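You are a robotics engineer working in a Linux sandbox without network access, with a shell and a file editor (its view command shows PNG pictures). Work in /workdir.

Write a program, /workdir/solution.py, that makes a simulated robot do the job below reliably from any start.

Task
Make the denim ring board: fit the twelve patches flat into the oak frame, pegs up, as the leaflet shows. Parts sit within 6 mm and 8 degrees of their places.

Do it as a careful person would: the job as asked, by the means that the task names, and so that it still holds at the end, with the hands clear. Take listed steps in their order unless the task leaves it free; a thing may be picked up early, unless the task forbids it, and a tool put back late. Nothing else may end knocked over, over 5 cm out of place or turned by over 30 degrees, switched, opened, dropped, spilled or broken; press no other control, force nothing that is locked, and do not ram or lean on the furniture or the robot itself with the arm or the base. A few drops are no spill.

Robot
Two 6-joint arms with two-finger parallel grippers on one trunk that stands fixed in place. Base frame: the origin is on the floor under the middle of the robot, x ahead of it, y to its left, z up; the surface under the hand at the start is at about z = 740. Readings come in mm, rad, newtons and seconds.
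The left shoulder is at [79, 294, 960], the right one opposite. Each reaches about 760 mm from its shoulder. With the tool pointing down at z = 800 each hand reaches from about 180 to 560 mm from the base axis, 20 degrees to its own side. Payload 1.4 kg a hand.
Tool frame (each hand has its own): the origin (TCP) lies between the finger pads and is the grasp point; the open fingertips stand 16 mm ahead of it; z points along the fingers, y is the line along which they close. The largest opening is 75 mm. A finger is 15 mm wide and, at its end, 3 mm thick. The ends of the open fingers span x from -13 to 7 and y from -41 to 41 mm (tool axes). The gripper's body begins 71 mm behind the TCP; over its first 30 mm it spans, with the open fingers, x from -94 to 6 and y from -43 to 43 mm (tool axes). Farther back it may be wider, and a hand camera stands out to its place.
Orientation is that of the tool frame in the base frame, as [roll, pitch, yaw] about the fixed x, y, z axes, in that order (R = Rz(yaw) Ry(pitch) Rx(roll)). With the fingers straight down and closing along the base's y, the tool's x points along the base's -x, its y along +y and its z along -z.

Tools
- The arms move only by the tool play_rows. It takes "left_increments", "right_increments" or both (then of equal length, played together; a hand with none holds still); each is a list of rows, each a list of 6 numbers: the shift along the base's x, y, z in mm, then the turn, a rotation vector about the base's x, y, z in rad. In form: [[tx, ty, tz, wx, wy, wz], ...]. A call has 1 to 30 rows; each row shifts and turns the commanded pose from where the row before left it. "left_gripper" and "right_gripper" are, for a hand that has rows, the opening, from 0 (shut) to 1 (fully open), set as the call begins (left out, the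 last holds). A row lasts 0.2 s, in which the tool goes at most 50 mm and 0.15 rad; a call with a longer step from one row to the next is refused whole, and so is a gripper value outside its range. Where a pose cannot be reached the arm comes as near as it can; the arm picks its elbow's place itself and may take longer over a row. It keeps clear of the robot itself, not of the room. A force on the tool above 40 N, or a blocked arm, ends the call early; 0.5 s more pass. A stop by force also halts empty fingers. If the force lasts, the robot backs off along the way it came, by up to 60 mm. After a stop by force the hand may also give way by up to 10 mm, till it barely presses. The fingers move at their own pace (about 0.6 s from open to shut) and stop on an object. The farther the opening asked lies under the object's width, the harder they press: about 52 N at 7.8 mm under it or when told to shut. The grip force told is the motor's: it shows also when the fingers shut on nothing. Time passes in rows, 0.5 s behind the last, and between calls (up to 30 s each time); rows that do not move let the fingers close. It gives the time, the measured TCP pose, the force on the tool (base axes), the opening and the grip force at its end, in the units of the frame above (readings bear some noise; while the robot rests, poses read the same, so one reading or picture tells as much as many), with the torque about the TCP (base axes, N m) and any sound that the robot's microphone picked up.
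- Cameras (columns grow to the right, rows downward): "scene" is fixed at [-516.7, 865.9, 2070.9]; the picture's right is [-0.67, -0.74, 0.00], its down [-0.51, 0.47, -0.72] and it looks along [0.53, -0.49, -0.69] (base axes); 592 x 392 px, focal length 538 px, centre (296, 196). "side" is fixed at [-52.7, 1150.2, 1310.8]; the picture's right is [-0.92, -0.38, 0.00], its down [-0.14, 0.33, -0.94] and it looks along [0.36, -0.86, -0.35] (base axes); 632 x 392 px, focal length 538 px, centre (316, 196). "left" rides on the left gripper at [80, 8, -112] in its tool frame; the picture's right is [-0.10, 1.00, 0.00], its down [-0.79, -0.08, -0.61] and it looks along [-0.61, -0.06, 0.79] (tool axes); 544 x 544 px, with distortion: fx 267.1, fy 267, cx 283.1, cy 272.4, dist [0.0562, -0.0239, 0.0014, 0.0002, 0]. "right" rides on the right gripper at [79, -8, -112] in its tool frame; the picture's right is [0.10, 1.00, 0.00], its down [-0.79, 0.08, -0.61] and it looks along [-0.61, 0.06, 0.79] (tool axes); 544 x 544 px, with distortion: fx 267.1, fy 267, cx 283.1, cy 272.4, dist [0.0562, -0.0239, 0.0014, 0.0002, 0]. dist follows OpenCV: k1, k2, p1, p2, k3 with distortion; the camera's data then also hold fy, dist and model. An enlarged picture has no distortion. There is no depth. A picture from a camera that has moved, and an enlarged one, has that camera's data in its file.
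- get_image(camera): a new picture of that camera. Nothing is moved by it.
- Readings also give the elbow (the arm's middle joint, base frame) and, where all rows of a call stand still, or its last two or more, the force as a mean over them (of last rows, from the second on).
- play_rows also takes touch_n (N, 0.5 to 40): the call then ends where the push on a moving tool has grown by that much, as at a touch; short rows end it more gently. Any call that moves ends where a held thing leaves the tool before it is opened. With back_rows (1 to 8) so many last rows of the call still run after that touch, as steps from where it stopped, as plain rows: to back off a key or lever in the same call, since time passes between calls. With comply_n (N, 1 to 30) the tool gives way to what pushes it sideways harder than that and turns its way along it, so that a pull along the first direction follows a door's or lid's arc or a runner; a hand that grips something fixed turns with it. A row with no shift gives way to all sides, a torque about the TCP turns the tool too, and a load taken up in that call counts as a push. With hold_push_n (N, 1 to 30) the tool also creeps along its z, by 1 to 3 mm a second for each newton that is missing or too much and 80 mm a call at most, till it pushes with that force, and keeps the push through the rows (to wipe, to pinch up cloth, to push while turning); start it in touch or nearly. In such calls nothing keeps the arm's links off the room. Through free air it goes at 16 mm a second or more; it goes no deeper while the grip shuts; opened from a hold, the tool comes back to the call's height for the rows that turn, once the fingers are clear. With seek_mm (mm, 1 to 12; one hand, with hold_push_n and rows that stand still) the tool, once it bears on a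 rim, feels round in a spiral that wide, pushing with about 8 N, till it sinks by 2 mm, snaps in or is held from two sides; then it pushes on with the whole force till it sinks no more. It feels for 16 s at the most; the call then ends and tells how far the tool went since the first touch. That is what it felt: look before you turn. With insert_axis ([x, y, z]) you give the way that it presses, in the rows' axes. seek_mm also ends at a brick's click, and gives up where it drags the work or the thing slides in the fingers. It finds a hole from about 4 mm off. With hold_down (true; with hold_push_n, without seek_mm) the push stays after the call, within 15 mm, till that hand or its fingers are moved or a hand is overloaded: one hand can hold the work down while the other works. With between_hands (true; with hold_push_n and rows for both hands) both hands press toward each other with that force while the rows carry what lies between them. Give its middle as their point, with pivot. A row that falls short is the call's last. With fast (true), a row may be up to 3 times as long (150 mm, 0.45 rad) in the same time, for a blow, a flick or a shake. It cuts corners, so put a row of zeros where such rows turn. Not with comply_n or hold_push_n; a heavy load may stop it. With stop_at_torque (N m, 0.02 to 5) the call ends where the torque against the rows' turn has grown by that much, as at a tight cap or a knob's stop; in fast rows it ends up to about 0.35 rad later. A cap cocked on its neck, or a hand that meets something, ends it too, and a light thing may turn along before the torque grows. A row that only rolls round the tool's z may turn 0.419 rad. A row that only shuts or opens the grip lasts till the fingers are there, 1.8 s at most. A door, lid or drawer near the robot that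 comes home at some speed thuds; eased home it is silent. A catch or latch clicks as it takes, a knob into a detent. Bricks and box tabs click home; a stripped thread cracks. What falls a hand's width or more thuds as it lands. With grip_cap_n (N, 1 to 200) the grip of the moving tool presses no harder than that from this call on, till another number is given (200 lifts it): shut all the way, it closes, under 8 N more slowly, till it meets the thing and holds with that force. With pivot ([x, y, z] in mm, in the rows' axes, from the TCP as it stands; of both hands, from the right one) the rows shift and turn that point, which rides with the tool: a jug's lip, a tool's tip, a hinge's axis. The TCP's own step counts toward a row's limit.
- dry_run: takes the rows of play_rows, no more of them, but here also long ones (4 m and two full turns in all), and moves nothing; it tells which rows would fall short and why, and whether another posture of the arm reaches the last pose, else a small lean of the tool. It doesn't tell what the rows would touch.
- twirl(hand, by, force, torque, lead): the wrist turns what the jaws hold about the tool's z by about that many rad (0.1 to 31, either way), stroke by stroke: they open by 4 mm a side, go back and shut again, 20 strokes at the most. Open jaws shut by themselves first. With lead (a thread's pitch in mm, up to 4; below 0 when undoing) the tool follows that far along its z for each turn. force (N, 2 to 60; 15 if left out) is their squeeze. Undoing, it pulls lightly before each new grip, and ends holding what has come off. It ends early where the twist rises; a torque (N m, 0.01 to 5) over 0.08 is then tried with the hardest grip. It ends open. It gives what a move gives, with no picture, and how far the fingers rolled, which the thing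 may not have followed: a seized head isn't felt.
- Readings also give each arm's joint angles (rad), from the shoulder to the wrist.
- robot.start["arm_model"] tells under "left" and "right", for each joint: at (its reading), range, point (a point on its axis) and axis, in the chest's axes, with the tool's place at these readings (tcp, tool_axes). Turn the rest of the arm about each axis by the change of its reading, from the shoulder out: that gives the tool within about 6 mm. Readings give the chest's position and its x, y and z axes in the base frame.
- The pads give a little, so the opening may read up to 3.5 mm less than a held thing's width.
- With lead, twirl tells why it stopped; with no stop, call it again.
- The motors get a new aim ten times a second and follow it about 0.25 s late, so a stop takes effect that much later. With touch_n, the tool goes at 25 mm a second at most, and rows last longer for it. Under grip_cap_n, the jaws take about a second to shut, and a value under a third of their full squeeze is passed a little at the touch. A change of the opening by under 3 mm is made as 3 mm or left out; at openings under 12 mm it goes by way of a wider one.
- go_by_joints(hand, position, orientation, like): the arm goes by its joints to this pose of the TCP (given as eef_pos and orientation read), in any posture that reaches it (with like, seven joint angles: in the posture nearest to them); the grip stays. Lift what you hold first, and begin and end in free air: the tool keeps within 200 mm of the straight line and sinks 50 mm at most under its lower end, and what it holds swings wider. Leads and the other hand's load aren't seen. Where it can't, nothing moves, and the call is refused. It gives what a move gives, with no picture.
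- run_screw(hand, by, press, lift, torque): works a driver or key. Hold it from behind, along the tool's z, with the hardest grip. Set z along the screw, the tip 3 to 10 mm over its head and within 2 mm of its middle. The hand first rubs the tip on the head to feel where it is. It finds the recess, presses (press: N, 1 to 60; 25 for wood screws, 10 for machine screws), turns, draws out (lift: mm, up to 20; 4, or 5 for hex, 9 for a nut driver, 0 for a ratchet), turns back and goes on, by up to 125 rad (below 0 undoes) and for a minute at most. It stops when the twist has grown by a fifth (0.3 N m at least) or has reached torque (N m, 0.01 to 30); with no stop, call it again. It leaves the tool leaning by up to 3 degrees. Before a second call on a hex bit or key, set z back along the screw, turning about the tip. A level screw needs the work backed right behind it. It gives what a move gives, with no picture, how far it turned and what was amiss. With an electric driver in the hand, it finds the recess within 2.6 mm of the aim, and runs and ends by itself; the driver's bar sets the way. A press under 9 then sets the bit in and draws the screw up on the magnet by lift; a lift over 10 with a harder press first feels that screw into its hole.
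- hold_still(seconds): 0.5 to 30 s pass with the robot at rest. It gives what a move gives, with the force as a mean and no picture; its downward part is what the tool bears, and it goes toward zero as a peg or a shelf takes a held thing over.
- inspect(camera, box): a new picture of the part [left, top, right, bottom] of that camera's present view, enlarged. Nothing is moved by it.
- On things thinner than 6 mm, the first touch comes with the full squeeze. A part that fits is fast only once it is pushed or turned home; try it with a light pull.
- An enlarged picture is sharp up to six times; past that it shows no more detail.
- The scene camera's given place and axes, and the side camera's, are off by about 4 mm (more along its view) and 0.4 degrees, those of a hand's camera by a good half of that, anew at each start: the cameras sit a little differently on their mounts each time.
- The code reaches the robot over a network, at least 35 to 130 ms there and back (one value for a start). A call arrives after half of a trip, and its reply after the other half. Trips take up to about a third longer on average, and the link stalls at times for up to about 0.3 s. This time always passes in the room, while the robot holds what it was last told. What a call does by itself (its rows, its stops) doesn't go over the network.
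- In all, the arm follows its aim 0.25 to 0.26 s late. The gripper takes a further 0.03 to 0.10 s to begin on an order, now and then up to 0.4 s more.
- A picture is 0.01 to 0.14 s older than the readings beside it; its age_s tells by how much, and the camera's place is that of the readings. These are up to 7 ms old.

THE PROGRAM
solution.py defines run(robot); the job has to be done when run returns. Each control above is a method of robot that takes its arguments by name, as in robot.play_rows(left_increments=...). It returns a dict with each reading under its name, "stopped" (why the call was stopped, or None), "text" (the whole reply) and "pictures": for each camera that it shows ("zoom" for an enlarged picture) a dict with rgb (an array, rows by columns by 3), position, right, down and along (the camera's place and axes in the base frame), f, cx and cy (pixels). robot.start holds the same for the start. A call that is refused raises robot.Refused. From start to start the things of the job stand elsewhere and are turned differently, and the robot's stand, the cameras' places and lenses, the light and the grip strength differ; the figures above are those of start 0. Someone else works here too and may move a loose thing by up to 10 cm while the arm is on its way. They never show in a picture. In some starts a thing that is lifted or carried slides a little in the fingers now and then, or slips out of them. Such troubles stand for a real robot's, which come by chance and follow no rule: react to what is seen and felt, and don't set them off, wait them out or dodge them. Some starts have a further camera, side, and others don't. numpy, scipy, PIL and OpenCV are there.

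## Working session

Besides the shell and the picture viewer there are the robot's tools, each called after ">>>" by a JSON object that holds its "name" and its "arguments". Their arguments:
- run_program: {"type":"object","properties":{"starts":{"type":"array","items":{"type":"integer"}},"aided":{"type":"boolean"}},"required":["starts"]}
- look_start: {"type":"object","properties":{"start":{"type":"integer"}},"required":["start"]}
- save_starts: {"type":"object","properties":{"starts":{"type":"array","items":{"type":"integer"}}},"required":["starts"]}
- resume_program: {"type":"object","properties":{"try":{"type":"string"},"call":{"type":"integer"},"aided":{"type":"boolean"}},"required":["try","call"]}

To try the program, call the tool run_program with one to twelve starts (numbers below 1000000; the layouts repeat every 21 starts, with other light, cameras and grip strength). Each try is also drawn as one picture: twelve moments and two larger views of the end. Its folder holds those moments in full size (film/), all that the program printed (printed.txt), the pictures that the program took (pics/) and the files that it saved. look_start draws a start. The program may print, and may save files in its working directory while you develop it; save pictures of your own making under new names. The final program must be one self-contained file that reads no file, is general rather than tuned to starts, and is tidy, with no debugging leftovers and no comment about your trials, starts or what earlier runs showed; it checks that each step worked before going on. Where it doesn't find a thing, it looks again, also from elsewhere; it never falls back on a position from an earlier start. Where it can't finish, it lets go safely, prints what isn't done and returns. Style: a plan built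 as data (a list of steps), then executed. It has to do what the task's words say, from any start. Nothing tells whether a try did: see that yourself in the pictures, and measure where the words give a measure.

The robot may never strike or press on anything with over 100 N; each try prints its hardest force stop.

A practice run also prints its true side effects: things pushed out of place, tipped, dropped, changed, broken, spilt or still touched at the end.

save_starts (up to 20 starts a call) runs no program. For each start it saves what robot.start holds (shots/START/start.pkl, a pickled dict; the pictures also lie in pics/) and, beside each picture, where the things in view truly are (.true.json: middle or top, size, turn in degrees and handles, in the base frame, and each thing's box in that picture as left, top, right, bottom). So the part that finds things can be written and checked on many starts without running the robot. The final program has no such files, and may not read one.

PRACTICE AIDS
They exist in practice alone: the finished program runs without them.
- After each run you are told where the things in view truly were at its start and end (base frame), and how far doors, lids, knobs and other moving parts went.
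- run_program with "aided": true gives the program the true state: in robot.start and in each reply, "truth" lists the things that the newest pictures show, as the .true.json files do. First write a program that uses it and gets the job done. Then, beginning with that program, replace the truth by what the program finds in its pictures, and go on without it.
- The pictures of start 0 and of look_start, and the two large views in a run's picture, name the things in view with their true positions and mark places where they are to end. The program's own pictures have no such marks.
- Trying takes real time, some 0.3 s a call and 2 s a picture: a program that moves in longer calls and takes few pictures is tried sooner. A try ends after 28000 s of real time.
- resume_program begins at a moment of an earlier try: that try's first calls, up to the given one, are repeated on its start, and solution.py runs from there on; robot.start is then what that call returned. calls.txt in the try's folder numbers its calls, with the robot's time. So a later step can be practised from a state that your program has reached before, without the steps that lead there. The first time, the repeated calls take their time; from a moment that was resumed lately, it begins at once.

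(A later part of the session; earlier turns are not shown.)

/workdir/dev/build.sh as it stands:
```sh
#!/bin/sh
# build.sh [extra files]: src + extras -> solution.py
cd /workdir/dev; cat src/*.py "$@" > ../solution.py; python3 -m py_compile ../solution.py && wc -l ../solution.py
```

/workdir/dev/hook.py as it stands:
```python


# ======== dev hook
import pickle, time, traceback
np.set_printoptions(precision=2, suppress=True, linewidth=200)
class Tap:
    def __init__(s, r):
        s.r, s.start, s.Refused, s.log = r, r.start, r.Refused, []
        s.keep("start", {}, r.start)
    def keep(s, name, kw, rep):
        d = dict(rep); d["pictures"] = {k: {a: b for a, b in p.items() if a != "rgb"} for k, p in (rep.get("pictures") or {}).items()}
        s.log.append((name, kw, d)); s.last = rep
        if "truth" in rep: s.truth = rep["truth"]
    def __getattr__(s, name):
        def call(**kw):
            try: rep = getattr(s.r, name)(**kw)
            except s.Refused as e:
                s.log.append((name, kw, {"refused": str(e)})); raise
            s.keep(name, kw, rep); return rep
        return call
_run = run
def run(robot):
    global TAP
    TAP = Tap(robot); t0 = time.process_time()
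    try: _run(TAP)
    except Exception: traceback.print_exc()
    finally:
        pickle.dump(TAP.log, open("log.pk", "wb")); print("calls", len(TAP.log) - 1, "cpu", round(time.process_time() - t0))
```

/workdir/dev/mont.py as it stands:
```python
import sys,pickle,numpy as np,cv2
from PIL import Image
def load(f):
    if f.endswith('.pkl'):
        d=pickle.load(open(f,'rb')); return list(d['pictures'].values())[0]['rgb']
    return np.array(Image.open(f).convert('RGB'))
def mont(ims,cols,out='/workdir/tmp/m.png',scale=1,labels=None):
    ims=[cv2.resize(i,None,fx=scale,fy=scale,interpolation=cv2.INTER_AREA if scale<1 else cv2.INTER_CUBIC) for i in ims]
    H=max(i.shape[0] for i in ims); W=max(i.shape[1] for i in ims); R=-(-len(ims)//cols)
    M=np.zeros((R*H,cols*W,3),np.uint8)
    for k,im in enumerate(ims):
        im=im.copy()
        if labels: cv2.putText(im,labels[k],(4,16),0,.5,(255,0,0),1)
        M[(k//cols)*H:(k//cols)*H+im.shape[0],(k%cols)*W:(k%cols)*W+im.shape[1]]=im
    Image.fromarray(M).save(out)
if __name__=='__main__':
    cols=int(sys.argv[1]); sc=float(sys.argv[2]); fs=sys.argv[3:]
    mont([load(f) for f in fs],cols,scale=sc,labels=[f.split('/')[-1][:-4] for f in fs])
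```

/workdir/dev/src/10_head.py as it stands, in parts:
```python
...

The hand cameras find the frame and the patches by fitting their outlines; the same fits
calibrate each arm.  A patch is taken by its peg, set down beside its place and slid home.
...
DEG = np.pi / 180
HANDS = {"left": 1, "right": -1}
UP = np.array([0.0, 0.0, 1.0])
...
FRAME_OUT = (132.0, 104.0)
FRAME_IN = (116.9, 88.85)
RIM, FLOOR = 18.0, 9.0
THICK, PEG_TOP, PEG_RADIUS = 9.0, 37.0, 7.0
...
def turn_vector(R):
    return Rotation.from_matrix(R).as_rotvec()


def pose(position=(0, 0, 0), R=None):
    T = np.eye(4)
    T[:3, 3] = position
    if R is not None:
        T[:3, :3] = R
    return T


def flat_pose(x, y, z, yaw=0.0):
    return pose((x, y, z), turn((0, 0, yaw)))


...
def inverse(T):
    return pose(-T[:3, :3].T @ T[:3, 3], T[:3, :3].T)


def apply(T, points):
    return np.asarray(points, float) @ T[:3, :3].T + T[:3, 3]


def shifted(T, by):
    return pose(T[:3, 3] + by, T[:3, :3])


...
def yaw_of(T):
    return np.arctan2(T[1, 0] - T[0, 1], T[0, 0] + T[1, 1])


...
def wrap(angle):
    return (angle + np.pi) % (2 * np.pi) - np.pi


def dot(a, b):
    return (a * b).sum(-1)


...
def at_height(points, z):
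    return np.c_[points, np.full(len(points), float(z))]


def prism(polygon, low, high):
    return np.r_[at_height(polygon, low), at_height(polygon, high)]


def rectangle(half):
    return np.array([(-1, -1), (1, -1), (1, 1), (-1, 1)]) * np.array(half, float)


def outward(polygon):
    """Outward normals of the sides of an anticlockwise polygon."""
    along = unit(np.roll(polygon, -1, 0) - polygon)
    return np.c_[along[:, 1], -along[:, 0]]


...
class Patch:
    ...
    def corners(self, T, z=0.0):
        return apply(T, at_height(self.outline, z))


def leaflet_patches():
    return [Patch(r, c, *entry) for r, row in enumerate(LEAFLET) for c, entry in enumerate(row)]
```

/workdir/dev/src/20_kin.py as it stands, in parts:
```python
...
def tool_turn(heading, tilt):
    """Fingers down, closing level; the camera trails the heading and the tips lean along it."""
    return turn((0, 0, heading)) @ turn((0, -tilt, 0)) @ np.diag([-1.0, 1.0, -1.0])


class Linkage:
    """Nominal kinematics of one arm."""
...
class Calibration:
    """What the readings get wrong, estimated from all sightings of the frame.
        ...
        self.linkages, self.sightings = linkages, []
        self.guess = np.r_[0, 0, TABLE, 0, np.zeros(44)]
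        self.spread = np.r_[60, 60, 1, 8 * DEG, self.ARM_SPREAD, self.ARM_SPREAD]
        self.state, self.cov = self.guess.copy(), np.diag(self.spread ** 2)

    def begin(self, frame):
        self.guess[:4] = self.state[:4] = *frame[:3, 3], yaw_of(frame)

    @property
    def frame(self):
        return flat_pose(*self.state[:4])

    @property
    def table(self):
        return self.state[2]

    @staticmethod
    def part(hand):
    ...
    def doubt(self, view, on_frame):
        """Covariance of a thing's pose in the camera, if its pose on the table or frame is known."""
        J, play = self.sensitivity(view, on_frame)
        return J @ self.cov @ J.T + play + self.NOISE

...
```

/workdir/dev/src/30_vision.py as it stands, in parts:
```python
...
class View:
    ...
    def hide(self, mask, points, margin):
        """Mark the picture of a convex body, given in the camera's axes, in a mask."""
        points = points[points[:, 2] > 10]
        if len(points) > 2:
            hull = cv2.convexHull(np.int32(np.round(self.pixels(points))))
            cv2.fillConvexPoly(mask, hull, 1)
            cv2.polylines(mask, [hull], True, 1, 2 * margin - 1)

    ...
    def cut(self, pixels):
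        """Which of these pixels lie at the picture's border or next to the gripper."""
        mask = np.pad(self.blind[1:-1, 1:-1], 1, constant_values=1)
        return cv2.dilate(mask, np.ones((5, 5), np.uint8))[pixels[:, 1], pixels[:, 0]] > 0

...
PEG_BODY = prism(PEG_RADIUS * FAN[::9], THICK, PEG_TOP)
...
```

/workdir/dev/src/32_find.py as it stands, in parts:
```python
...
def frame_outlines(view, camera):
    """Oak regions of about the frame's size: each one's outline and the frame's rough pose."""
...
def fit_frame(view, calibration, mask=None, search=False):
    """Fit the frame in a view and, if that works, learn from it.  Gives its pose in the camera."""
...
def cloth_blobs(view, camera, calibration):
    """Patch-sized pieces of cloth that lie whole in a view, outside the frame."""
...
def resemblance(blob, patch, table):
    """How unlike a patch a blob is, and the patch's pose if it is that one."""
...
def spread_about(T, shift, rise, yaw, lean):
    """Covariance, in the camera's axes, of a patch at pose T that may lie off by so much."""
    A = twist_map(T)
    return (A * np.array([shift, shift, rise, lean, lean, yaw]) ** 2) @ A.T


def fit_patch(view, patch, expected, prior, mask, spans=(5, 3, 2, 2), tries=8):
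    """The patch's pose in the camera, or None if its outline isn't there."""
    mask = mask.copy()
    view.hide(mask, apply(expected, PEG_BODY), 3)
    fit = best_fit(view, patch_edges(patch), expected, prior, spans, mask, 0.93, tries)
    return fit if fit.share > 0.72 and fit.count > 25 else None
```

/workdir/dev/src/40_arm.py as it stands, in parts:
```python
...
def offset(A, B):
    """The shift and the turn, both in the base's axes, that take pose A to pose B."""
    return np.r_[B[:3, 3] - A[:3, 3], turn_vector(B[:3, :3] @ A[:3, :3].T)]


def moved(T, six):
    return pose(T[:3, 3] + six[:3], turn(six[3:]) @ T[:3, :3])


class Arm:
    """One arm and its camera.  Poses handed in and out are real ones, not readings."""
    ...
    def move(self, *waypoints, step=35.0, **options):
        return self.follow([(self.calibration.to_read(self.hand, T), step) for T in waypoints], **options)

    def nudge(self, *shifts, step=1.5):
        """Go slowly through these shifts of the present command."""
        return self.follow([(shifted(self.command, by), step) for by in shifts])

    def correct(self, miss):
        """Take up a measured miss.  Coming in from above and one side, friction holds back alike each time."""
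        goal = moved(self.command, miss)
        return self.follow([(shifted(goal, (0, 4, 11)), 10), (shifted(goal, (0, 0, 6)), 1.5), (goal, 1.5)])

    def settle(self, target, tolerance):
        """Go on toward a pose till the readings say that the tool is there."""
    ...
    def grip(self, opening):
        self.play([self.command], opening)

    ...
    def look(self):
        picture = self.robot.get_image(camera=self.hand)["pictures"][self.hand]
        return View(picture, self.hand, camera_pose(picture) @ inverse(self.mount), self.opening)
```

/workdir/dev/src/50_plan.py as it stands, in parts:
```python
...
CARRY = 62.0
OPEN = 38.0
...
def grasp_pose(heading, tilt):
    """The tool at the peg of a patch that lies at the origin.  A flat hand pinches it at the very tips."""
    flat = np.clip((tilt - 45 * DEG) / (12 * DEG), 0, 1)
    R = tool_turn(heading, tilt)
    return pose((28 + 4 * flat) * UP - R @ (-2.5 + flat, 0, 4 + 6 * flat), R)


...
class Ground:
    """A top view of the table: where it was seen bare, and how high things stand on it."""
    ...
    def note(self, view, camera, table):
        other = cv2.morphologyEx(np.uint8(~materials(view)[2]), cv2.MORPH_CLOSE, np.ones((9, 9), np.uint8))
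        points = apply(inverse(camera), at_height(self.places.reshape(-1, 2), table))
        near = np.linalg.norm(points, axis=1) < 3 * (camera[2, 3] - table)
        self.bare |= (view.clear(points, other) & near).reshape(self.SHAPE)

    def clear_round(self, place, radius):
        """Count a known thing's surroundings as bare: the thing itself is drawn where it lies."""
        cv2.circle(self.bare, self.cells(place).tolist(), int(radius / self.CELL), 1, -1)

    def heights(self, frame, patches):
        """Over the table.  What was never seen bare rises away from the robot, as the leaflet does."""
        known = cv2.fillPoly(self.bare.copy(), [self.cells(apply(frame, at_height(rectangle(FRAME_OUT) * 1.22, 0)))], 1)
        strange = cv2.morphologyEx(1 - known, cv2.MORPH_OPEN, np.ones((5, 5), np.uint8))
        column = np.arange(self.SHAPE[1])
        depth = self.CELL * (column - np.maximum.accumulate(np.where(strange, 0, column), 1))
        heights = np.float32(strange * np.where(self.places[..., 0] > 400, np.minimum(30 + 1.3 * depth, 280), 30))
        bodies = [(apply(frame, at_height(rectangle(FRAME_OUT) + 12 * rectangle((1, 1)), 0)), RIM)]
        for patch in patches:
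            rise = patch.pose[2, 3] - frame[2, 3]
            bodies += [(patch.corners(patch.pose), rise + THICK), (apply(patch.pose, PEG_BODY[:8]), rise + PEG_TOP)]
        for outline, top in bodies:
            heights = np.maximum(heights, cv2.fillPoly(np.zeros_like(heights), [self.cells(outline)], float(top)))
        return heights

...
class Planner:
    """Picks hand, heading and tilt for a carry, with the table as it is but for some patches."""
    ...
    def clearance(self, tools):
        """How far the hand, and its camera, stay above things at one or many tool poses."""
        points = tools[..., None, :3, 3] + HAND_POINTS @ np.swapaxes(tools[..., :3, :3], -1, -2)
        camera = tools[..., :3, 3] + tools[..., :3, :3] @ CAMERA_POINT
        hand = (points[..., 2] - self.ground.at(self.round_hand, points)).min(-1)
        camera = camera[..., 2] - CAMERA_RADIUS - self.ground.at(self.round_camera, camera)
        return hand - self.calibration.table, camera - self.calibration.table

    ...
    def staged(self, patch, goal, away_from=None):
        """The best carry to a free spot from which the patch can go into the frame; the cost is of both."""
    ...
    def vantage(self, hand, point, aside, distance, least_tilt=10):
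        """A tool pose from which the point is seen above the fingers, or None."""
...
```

View /workdir/tmp/m.png

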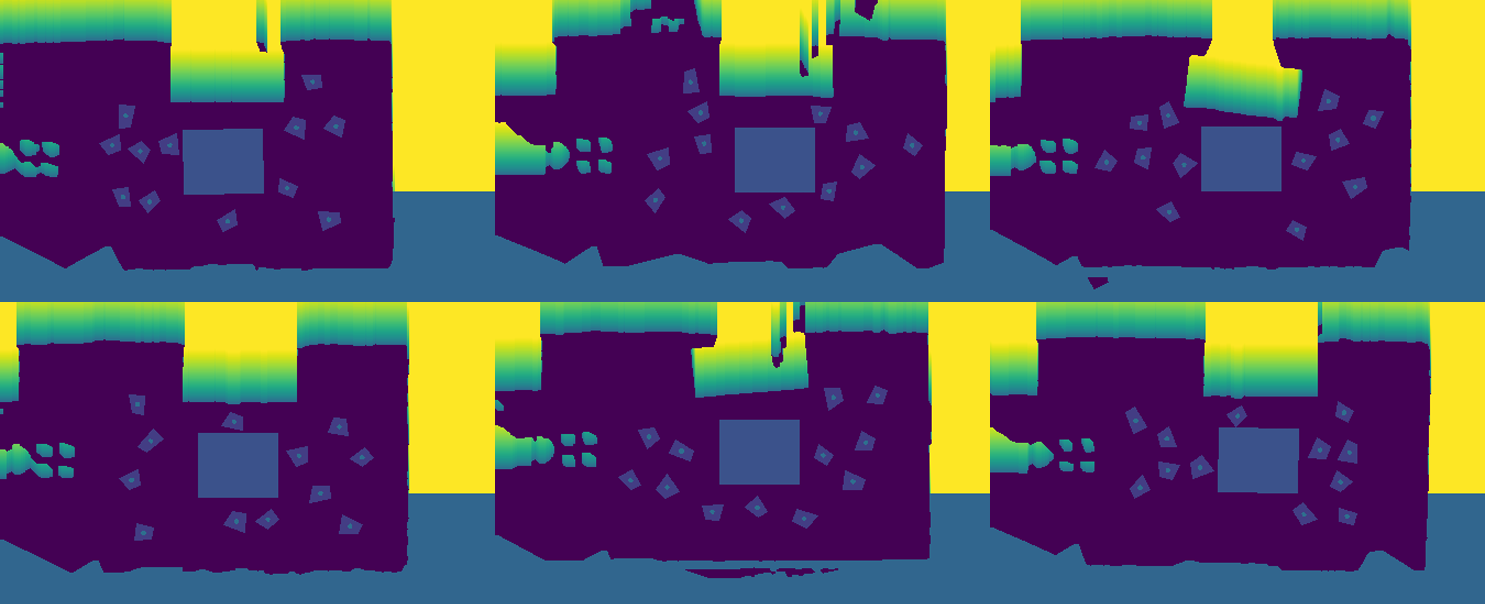

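```bash
cd /workdir/dev && python3 - <<'E'
s=open('src/50_plan.py').read()
s=s.replace('''        strange = cv2.morphologyEx(1 - known, cv2.MORPH_OPEN, np.ones((5, 5), np.uint8))
''','''        strange = cv2.morphologyEx(1 - known, cv2.MORPH_OPEN, np.ones((5, 5), np.uint8))
        strange = cv2.morphologyEx(strange, cv2.MORPH_CLOSE, np.ones((19, 19), np.uint8))
''')
s+='''

def gaps(outlines, walls):
    """The gap from each of many outlines to each wall, a convex polygon; below zero they overlap."""
    normals, found = outward(outlines[0]), []
    for wall in walls:
        own = (wall @ normals.T).min(0) - dot(outlines, normals)
        other = (outlines @ outward(wall).T).min(1) - dot(wall, outward(wall))
        found.append(np.maximum(own.max(1), other.max(1)))
    return np.array(found).T


def way_in(patch, neighbours):
    """Where, on the board, to lower a patch with room all round, and where to slide it from there."""
    x, y = FRAME_IN
    rim = [rectangle((20, 200)) + (side * (x + 20), 0) for side in (1, -1)]
    rim += [rectangle((200, 20)) + (0, side * (y + 20)) for side in (1, -1)]
    shifts = np.array(list(itertools.product(np.arange(-7, 7.1, 0.2), repeat=2)))
    gap = gaps(patch.outline + patch.home + shifts[:, None], rim + neighbours).min(1)
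    off = np.linalg.norm(shifts, axis=1)
    entry = shifts[(np.minimum(gap, 3.2) - 0.02 * off).argmax()]
    # Packed toward the far right corner, the patches leave all the slack to the last of a row.
    packed = shifts @ (1, 1) - 50 * np.maximum(min(0, gap.max()) - gap, 0) - 10 * np.maximum(off - 4, 0)
    return patch.home + entry, patch.home + shifts[packed.argmax()]
'''
open('src/50_plan.py','w').write(s)
E
cat > src/60_job.py <<'E'


# ---------------------------------------------------------------- the job

# Hand poses (x, y outward, z, heading outward and tilt in degrees) that look over the table.
PARKED = (270, 430, 1000, 25, 0)
SURVEY = [(330, 450, 1030, 35, 10), (520, 380, 1000, 10, 20), (350, 310, 1040, 0, 8),
          (500, 210, 1000, -10, 20), (380, 120, 1030, -20, 10), (320, 110, 980, -40, 0)]
# Views of the frame that calibrate an arm: heading aside (degrees), distance, least tilt.
ROUND_FRAME = [(0, 380, 10), (-50, 340, 15), (0, 300, 35), (45, 340, 15), (0, 270, 10)]


class Trouble(Exception):
    """Something did not work; the message says what was seen or felt."""


def stance(arm, x, y, z, heading, tilt):
    return pose((x, arm.side * y, z), tool_turn(arm.side * heading * DEG, tilt * DEG))


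class Workshop:
    """The robot, what it knows of the table, and its skills."""

    def __init__(self, robot):
        self.calibration = Calibration({hand: Linkage(hand, robot.start) for hand in HANDS})
        self.arms = {hand: Arm(robot, hand, self.calibration) for hand in HANDS}
        self.patches = leaflet_patches()
        self.ground = Ground()
        self.views = []
        self.working = None

    # Getting about

    def use(self, hand):
        """One arm works at a time; the other waits at its side."""
        if self.working not in (None, self.arms[hand]):
            self.park()
        self.working = self.arms[hand]
        return self.working

    def park(self):
        arm, self.working = self.working, None
        if arm is not None:
            self.travel(arm, stance(arm, *PARKED))

    def travel(self, arm, goal, **options):
        """Move through free air, and beside the leaflet only straight in and out."""
        limit = self.calibration.frame[0, 3] + FRAME_OUT[1] - 30
        waypoints = [goal]
        if self.calibration.sightings and abs(goal[1, 3] - arm.pose[1, 3]) > 30:
            waypoints = [shifted(T, (limit - T[0, 3], 0, 0)) for T in (arm.pose, goal) if T[0, 3] > limit] + [goal]
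        return arm.move(*waypoints, **options)

    def planner(self, *but):
        known = [patch for patch in self.patches if patch.pose is not None and patch not in but]
        return Planner(self.calibration, self.ground, known)

    def place_of(self, patch):
        return self.calibration.frame @ flat_pose(*patch.home, FLOOR)

    def on_board(self, T):
        return inverse(self.calibration.frame) @ T

    # Looking

    def take_stock(self):
        """Look over the whole table with both hands."""
        for arm in self.arms.values():
            arm.move(stance(arm, *PARKED), opening=0)
        for hand in HANDS:
            arm = self.use(hand)
            for entry in SURVEY:
                arm.move(stance(arm, *entry))
                self.views.append(arm.look())

    def find_frame(self):
        candidates = [(view.cut(outline).mean(), view, rough) for view in self.views
                      for outline, rough in frame_outlines(view, self.calibration.camera(view))]
        for _, view, rough in sorted(candidates, key=lambda entry: entry[0]):
            self.calibration.begin(rough)
            if fit_frame(view, self.calibration, search=True):
                return
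        raise Trouble("the frame is not to be seen")

    def calibrate(self):
        """Each hand looks at the frame from several sides."""
        self.ground.bare[:] = 1
        planner = self.planner()
        for hand in reversed(HANDS):
            arm = self.use(hand)
            for aside, distance, tilt in ROUND_FRAME:
                T = planner.vantage(hand, self.calibration.frame[:3, 3], aside * DEG, distance, tilt)
                if T is not None and arm.move(T):
                    self.views.append(arm.look())
            views = [view for view in self.views if view.hand == hand]
            missed = [view for view in views[len(SURVEY):] + views[:len(SURVEY)]
                      if not fit_frame(view, self.calibration, search=True)]
            missed = [view for view in missed if not fit_frame(view, self.calibration, search=True)]
            if len(views) - len(missed) < 3:
                raise Trouble(f"the {hand} camera doesn't make out the frame")
        self.calibration.fix_frame()
        self.ground.bare[:] = 0
        for view in self.views:
            self.ground.note(view, self.calibration.camera(view), self.calibration.table)

    def recognise(self, views):
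        """Tell which loose patch each piece of cloth in these views is, and note where it lies."""
        found = [blob for view in views for blob in cloth_blobs(view, self.calibration.camera(view), self.calibration)]
        groups = []
        for blob in sorted(found, key=lambda blob: blob.grain):
            group = next((group for group in groups if np.linalg.norm(group[0].middle - blob.middle) < 25), None)
            if group is None:
                groups.append([blob])
            elif blob.grain < 1.5 * group[0].grain:
                group.append(blob)
        loose = [patch for patch in self.patches if not patch.fitted]
        cost, poses = np.zeros((len(groups), len(loose))), {}
        for (g, group), (p, patch) in itertools.product(enumerate(groups), enumerate(loose)):
            matches = [resemblance(blob, patch, self.calibration.table) for blob in group]
            cost[g, p] = np.median([match[0] for match in matches]) + 0.5 * group[0].grain
            poses[g, p] = min(matches[:2], key=lambda match: match[0])[1]
            if patch.pose is not None and np.linalg.norm(patch.pose[:2, 3] - group[0].middle) > 25:
                cost[g, p] += 1.5
        seen = []
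        for g, p in zip(*linear_sum_assignment(np.minimum(cost, 14))):
            if cost[g, p] < 14:
                loose[p].pose = poses[g, p]
                self.ground.clear_round(poses[g, p][:3, 3], 60)
                seen.append(loose[p])
        return seen

    def find_patches(self):
        self.recognise(self.views)
        for patch in self.patches:
            if patch.pose is None:
                self.search(patch)

    def search(self, patch):
        """Look for a patch, first round where it last was, then all over the table."""
        last, patch.pose = patch.pose, None
        points = [(x, y) for y in (0, 250, -250, 480, -480) for x in (330, 520, 720)]
        if last is not None:
            points = [last[:2, 3]] * 2 + sorted(points, key=lambda point: np.linalg.norm(point - last[:2, 3]))
        for number, point in enumerate(at_height(points, self.calibration.table)):
            hand = "left" if point[1] > 0 else "right"
            if self.working is not None and abs(point[1]) < 120:
                hand = self.working.hand
            for aside in (0,) if last is None or number != 1 else (40, -40):
                T = self.planner().vantage(hand, point, aside * DEG, 340)
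                if T is not None and self.travel(self.use(hand), T, opening=0):
                    if patch in self.recognise([self.working.look()]):
                        return
        raise Trouble(f"the {patch.name} is not to be seen")

    def pegs_mask(self, view, camera, but):
        mask = view.blind.copy()
        for patch in self.patches:
            if patch.pose is not None and patch is not but:
                view.hide(mask, apply(inverse(camera) @ patch.pose, PEG_BODY), 4)
        return mask

    def camera_at_frame(self, view, patch, seen):
        """The camera's pose as the frame's edges give it.  The patch, at `seen` in the camera, may hide some."""
        mask = self.pegs_mask(view, self.calibration.camera(view), patch)
        view.hide(mask, apply(seen, PEG_BODY), 4)
        if self.on_board(self.calibration.camera(view) @ seen)[2, 3] > FLOOR + 4:
            view.hide(mask, apply(seen, prism(patch.outline, 0, THICK)), 4)
        fit = fit_frame(view, self.calibration, mask)
        return self.calibration.camera(view) if fit is None else self.calibration.frame @ inverse(fit.pose)

    def spot(self, view, patch, shift=4.0, rise=1.0, yaw=4 * DEG, lean=0.3 * DEG):
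        """The pose in the camera of a patch that lies about where it was, or None."""
        camera = self.calibration.camera(view)
        expected = inverse(camera) @ patch.pose
        prior = self.calibration.doubt(view, False) + spread_about(expected, shift, rise, yaw, lean)
        fit = fit_patch(view, patch, expected, prior, self.pegs_mask(view, camera, patch))
        trace_log("spot", patch, fit)
        return fit and fit.pose

    def in_hand(self, arm, patch, held):
        """A new view, and the held patch's pose in the tool's axes as it shows there."""
        view = arm.look()
        mount = self.calibration.mount(view)
        expected = inverse(mount) @ held
        for size, spans in ((1, (4, 2, 2)), (3, (8, 5, 3, 2, 2))):
            prior = spread_about(expected @ pose(28 * UP), 1.5 * size, 1.5 * size, 2 * size * DEG, 1.5 * size * DEG)
            fit = fit_patch(view, patch, expected, prior, view.blind, spans)
            if fit and (fit.share > 0.85 or size > 1):
                trace_log("held", patch, fit, mount @ fit.pose)
                return view, mount @ fit.pose
        raise Trouble("the patch doesn't show in the hand")

    # Handling

    def lifted(self, T, patch_pose):
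        return shifted(T, (self.calibration.table + CARRY - patch_pose[2, 3]) * UP)

    def pick(self, patch, carry):
        """Take a patch by its peg and lift it.  Gives its pose in the tool's axes, or None if it had moved."""
        arm = self.use(carry.hand)
        held = inverse(grasp_pose(carry.heading - yaw_of(patch.pose), carry.tilt))
        if not self.travel(arm, self.lifted(patch.pose @ inverse(held), patch.pose), opening=OPEN):
            raise Trouble("the arm was stopped on its way")
        view, planned = arm.look(), patch.pose
        seen = self.spot(view, patch)
        if seen is None:
            if patch not in self.recognise([view]):
                self.search(patch)
            return None
        patch.pose = self.calibration.camera(view) @ seen
        if np.linalg.norm(patch.pose[:2, 3] - planned[:2, 3]) > 15 or abs(wrap(yaw_of(patch.pose) - yaw_of(planned))) > 12 * DEG:
            return None
        held = inverse(grasp_pose(carry.heading - yaw_of(patch.pose), carry.tilt))
        target = patch.pose @ inverse(held)
        there = arm.move(shifted(target, 30 * UP), shifted(target, 4 * UP), step=10) and arm.settle(target, 1.2)
        trace_log("at peg", arm, target)
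        if there:
            arm.grip(0)
            held = inverse(arm.pose) @ patch.pose
            held[:3, 3] -= (0, apply(held, 28 * UP)[1], 0)
        arm.move(self.lifted(target, patch.pose), step=15)
        if not (there and arm.holds):
            raise Trouble(f"the fingers missed the peg (opening {arm.opening:.0f} mm)")
        return held

    def carry_to(self, arm, patch, held, goal):
        self.travel(arm, self.lifted(goal @ inverse(held), goal), step=25)
        self.check_hold(arm, patch, held)

    def check_hold(self, arm, patch, held):
        patch.pose = arm.pose @ held
        if not arm.holds:
            raise Trouble("the patch slipped out of the fingers")

    def let_go(self, arm, patch):
        arm.grip(OPEN)
        arm.move(self.lifted(arm.pose, patch.pose), step=12)

    def set_aside(self, arm, patch, held, goal):
        """Lay the held patch on a free spot of the table."""
        self.carry_to(arm, patch, held, goal)
        target = shifted(goal @ inverse(held), UP)
        arm.move(shifted(target, 4 * UP), step=10)
        arm.settle(target, 1.5)
        self.check_hold(arm, patch, held)
        patch.pose = flat_pose(*patch.pose[:2, 3], self.calibration.table, yaw_of(patch.pose))
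        self.let_go(arm, patch)

    def sight(self, arm, patch, held):
        """See the held patch against the frame.  Gives the tool's pose and the patch's in the tool's axes."""
        self.check_hold(arm, patch, held)
        view, held = self.in_hand(arm, patch, held)
        back = inverse(self.calibration.mount(view))
        tool = self.camera_at_frame(view, patch, back @ held) @ back
        patch.pose = tool @ held
        trace_log("sight", patch, self.on_board(patch.pose), arm)
        return tool, held

    def highest_corner(self, patch):
        """How far the patch's underside stands above the frame's floor, at the most."""
        return patch.corners(self.on_board(patch.pose))[:, 2].max() - FLOOR

    def insert(self, arm, patch, held):
        """Lower the held patch into the frame beside its place, slide it home and let go."""
        frame = self.calibration.frame
        neighbours = [other.corners(self.on_board(other.pose))[:, :2] for other in self.patches if other.fitted]
        entry, home = way_in(patch, neighbours)
        trace_log("way", entry - patch.home, home - patch.home)
        above = frame @ flat_pose(*entry, RIM + 6)
        self.carry_to(arm, patch, held, above)
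        tool, held = self.sight(arm, patch, held)
        arm.correct(offset(tool, shifted(above, 4 * UP) @ inverse(held)))
        for attempt in range(4):
            for _ in range(5):
                tool, held = self.sight(arm, patch, held)
                miss = patch.corners(patch.pose) - patch.corners(above)
                if abs(miss[:, :2]).max() < 0.9 and np.ptp(miss[:, 2]) < 2.5 and abs(miss[:, 2].mean()) < 3:
                    break
                arm.correct(offset(tool, above @ inverse(held)))
            arm.nudge((self.calibration.table + RIM - 6 - patch.pose[2, 3]) * UP)
            tool, held = self.sight(arm, patch, held)
            if self.highest_corner(patch) < 6.5:
                break
            arm.nudge(12 * UP, step=4)
            tool, held = self.sight(arm, patch, held)
            arm.correct(offset(tool, above @ inverse(held)))
        else:
            raise Trouble("the patch keeps catching on an edge")
        slide = apply(frame, (*home, FLOOR)) - patch.pose[:3, 3]
        beyond = 2.5 * frame[:3, :3] @ (1, 1, 0)
        arm.nudge(slide[2] * UP, slide + beyond, slide + beyond, slide)
        tool, held = self.sight(arm, patch, held)
        self.let_go(arm, patch)

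    def inspect_seat(self, arm, patch):
        """Look whether a patch in the frame lies flat at its place."""
        view = arm.look()
        seen = self.spot(view, patch, 1.5, 2.0, 2 * DEG, 2 * DEG)
        if seen is None:
            return False
        patch.pose = self.camera_at_frame(view, patch, seen) @ seen
        lying = self.on_board(patch.pose)
        trace_log("seat", patch, lying, arm)
        return (np.linalg.norm(lying[:2, 3] - patch.home) < 5 and abs(yaw_of(lying)) < 5 * DEG
                and self.highest_corner(patch) < 4)

    def make_room(self, patch):
        """Move the loose patches that are in the way of the hand's only approach to this one."""
        others = [other for other in self.patches if other is not patch and not other.fitted and other.pose is not None]
        carry = self.planner(patch, *others).carry(patch, self.place_of(patch))
        if carry.cost == np.inf:
            raise Trouble("no hand reaches it")
        tool = shifted(grasp_pose(carry.heading, carry.tilt), patch.pose[:3, 3])
        other = min(others, key=lambda other: min(self.planner(patch, *set(others) - {other}).clearance(tool)))
        return other, self.planner(other).staged(other, self.place_of(other), patch.pose[:3, 3])

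    def fit(self, patch):
        """Bring one patch to its place, by way of a free spot if one grasp won't do."""
        goal, trouble = self.place_of(patch), "too many tries"
        for _ in range(10):
            if patch.pose is None:
                self.search(patch)
            moving, carry = patch, self.planner(patch).carry(patch, goal)
            if carry.cost == np.inf:
                moving, carry = self.make_room(patch)
            if carry.cost == np.inf:
                raise Trouble("the way to it can't be cleared")
            trace_log("carry", moving, carry, carry.goal is goal)
            try:
                held = self.pick(moving, carry)
                if held is None:
                    continue
                if carry.goal is not goal:
                    self.set_aside(self.working, moving, held, carry.goal)
                    continue
                self.insert(self.working, patch, held)
                patch.fitted = self.inspect_seat(self.working, patch)
                if patch.fitted:
                    return
                trouble = "it doesn't lie flat at its place"
            except Trouble as error:
                trouble = str(error)
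                trace_log("trouble", moving, trouble)
                self.let_go(self.working, moving)
        raise Trouble(trouble)


Step = namedtuple("Step", "name action arguments")


def make_plan(shop):
    return [Step("look over the table", shop.take_stock, ()),
            Step("find the frame", shop.find_frame, ()),
            Step("calibrate the arms", shop.calibrate, ()),
            Step("find the patches", shop.find_patches, ()),
            *[Step(f"fit the {patch.name}", shop.fit, (patch,)) for patch in shop.patches]]


def run(robot):
    shop = Workshop(robot)
    plan = make_plan(shop)
    for number, step in enumerate(plan):
        try:
            step.action(*step.arguments)
        except Trouble as trouble:
            print(f"Could not {step.name}: {trouble}.")
            print("Not done:", "; ".join(step.name for step in plan[number:]))
            break
    else:
        print("All twelve patches lie flat at their places.")
    shop.park()
E
python3 - <<'E'
s=open('src/20_kin.py').read()
s=s.replace('''    @property
    def frame(self):''','''    def fix_frame(self):
        """From here on the frame is the datum, and sightings only correct the arms."""
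        self.guess[:4], self.spread[:4] = self.state[:4], (0.01, 0.01, 0.01, 1e-4)

    @property
    def frame(self):''')
open('src/20_kin.py','w').write(s)
s=open('hook.py').read()
s=s.replace("_run = run\n",'''OUT = open("trace.txt", "w")
def f1(a): return "[" + " ".join("%.1f" % x for x in np.ravel(a)) + "]"
def true_pose(patch):
    SIZES = [(69,47),(77,54),(71,58),(57,63),(53,84),(69,76),(79,67),(77,56),(67,52),(75,56),(79,62),(57,65)]
    a, b = SIZES[11 - patch.row * 4 - patch.column]
    for t in getattr(TAP, "truth", None) or []:
        if "denim patch" in t["name"] and abs(t["size"][0] - a) + abs(t["size"][1] - b) < 1.5: return t
def trace_log(kind, *a):
    s = ""
    if kind in ("spot", "held"):
        s = "none" if not a[1] else "share %.2f n %d step %.1f %.1f" % (a[1].share, a[1].count, np.linalg.norm(a[1].step[:3] + np.cross(a[1].step[3:], a[1].pose[:3, 3])), np.linalg.norm(a[1].step[3:]) / DEG)
        if kind == "held": s += " peg " + f1(apply(a[2], 28 * UP)) + " axis " + f1(a[2][:3, 2] / DEG)
    elif kind in ("sight", "seat"):
        s = f1(a[1][:3, 3] - [*a[0].home, FLOOR]) + f1(turn_vector(a[1][:3, :3]) / DEG) + " F" + f1([r for n, k, r in TAP.log if "left_contact_force" in r][-1][a[2].hand + "_contact_force"])
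        t = true_pose(a[0])
        if t:
            fr = [x for n, k, r in TAP.log for x in r.get("truth") or [] if x["name"] == "oak frame"][0]
            q = apply(inverse(flat_pose(*fr["centre"], fr["yaw"] * DEG)), t["centre"])[:2] - a[0].home - (a[0].outline.min(0) + a[0].outline.max(0)) / 2
            s += " TRUE" + f1([*q, t["foot_top_z"][0] - 740, t["foot_top_z"][1] - 740, t["yaw"] - fr["yaw"], t["tilt"]])
    elif kind == "at peg": s = f1(offset(a[1], a[0].pose)[:3])
    elif kind == "way": s = f1(a[0]) + f1(a[1])
    elif kind == "carry": s = "%s #%d cost %.1f %s hd %.0f tilt %.0f from %s to %s" % (a[0].colour, a[0].row * 4 + a[0].column, a[1].cost, a[1].hand, a[1].heading / DEG, a[1].tilt / DEG, f1([*a[0].pose[:3, 3], yaw_of(a[0].pose) / DEG]), "frame" if a[2] else f1(a[1].goal[:2, 3]))
    else: s = " ".join(getattr(x, "name", None) or str(x) for x in a)
    print(len(TAP.log) - 1, kind, s, file=OUT, flush=True)
    if kind == "trouble": print(len(TAP.log) - 1, kind, s)
_run = run
''').replace("            s.keep(name, kw, rep); return rep","""            s.keep(name, kw, rep)
            if rep.get("stopped"): trace_log("STOP", rep["stopped"])
            return rep""")
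open('hook.py','w').write(s)
E
./build.sh hook.py && python3 - <<'E'
from core import *
P=leaflet_patches();N=[]
for p in P:
    e,h=way_in(p,N);print(e-p.home,h-p.home,round(gaps((p.outline+e)[None],N).min(),1) if N else '');N.append(p.outline+h)
E
```

```text
1330 ../solution.py
[-2.2 -2.4] [1.  0.8] 
[-0.4 -2.4] [2.  0.8] 3.2
[-1.2 -2.4] [3.  0.8] 3.2
[ 2.2 -4.2] [3.8 0.8] 3.2
[-2.2 -1.2] [1.  1.6] 3.2
[-2.2 -1.2] [2.  1.8] 3.2
[ 0.  -1.2] [3.  1.6] 3.2
[ 1.2 -0.2] [3.4 1.8] 2.2
[-0.8  0.8] [1.  2.4] 1.6
[0.  0.8] [1.8 2.6] 1.7
[0.6 0.8] [2.6 2.4] 1.5
[1.2 0.8] [3.  2.6] 1.7
```

```bash
cd /workdir; wc -l solution.py dev/src/*.py dev/hook.py; cat dev/build.sh; cat dev/hook.py
```

```text
  1330 solution.py
   164 dev/src/10_head.py
   173 dev/src/20_kin.py
   164 dev/src/30_vision.py
   124 dev/src/32_find.py
   100 dev/src/40_arm.py
   179 dev/src/50_plan.py
   371 dev/src/60_job.py
    55 dev/hook.py
  2660 total
#!/bin/sh
# build.sh [extra files]: src + extras -> solution.py
cd /workdir/dev; cat src/*.py "$@" > ../solution.py; python3 -m py_compile ../solution.py && wc -l ../solution.py


# ======== dev hook
import pickle, time, traceback
np.set_printoptions(precision=2, suppress=True, linewidth=200)
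class Tap:
    def __init__(s, r):
        s.r, s.start, s.Refused, s.log = r, r.start, r.Refused, []
        s.keep("start", {}, r.start)
    def keep(s, name, kw, rep):
        d = dict(rep); d["pictures"] = {k: {a: b for a, b in p.items() if a != "rgb"} for k, p in (rep.get("pictures") or {}).items()}
        s.log.append((name, kw, d)); s.last = rep
        if "truth" in rep: s.truth = rep["truth"]
    def __getattr__(s, name):
        def call(**kw):
            try: rep = getattr(s.r, name)(**kw)
            except s.Refused as e:
                s.log.append((name, kw, {"refused": str(e)})); raise
            s.keep(name, kw, rep)
            if rep.get("stopped"): trace_log("STOP", rep["stopped"])
            return rep
        return call
OUT = open("trace.txt", "w")
def f1(a): return "[" + " ".join("%.1f" % x for x in np.ravel(a)) + "]"
def true_pose(patch):
    SIZES = [(69,47),(77,54),(71,58),(57,63),(53,84),(69,76),(79,67),(77,56),(67,52),(75,56),(79,62),(57,65)]
    a, b = SIZES[11 - patch.row * 4 - patch.column]
    for t in getattr(TAP, "truth", None) or []:
        if "denim patch" in t["name"] and abs(t["size"][0] - a) + abs(t["size"][1] - b) < 1.5: return t
def trace_log(kind, *a):
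    s = ""
    if kind in ("spot", "held"):
        s = "none" if not a[1] else "share %.2f n %d step %.1f %.1f" % (a[1].share, a[1].count, np.linalg.norm(a[1].step[:3] + np.cross(a[1].step[3:], a[1].pose[:3, 3])), np.linalg.norm(a[1].step[3:]) / DEG)
        if kind == "held": s += " peg " + f1(apply(a[2], 28 * UP)) + " axis " + f1(a[2][:3, 2] / DEG)
    elif kind in ("sight", "seat"):
        s = f1(a[1][:3, 3] - [*a[0].home, FLOOR]) + f1(turn_vector(a[1][:3, :3]) / DEG) + " F" + f1([r for n, k, r in TAP.log if "left_contact_force" in r][-1][a[2].hand + "_contact_force"])
        t = true_pose(a[0])
        if t:
            fr = [x for n, k, r in TAP.log for x in r.get("truth") or [] if x["name"] == "oak frame"][0]
            q = apply(inverse(flat_pose(*fr["centre"], fr["yaw"] * DEG)), t["centre"])[:2] - a[0].home - (a[0].outline.min(0) + a[0].outline.max(0)) / 2
            s += " TRUE" + f1([*q, t["foot_top_z"][0] - 740, t["foot_top_z"][1] - 740, t["yaw"] - fr["yaw"], t["tilt"]])
    elif kind == "at peg": s = f1(offset(a[1], a[0].pose)[:3])
    elif kind == "way": s = f1(a[0]) + f1(a[1])
    elif kind == "carry": s = "%s #%d cost %.1f %s hd %.0f tilt %.0f from %s to %s" % (a[0].colour, a[0].row * 4 + a[0].column, a[1].cost, a[1].hand, a[1].heading / DEG, a[1].tilt / DEG, f1([*a[0].pose[:3, 3], yaw_of(a[0].pose) / DEG]), "frame" if a[2] else f1(a[1].goal[:2, 3]))
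    else: s = " ".join(getattr(x, "name", None) or str(x) for x in a)
    print(len(TAP.log) - 1, kind, s, file=OUT, flush=True)
    if kind == "trouble": print(len(TAP.log) - 1, kind, s)
_run = run
def run(robot):
    global TAP
    TAP = Tap(robot); t0 = time.process_time()
    try: _run(TAP)
    except Exception: traceback.print_exc()
    finally:
        pickle.dump(TAP.log, open("log.pk", "wb")); print("calls", len(TAP.log) - 1, "cpu", round(time.process_time() - t0))
```

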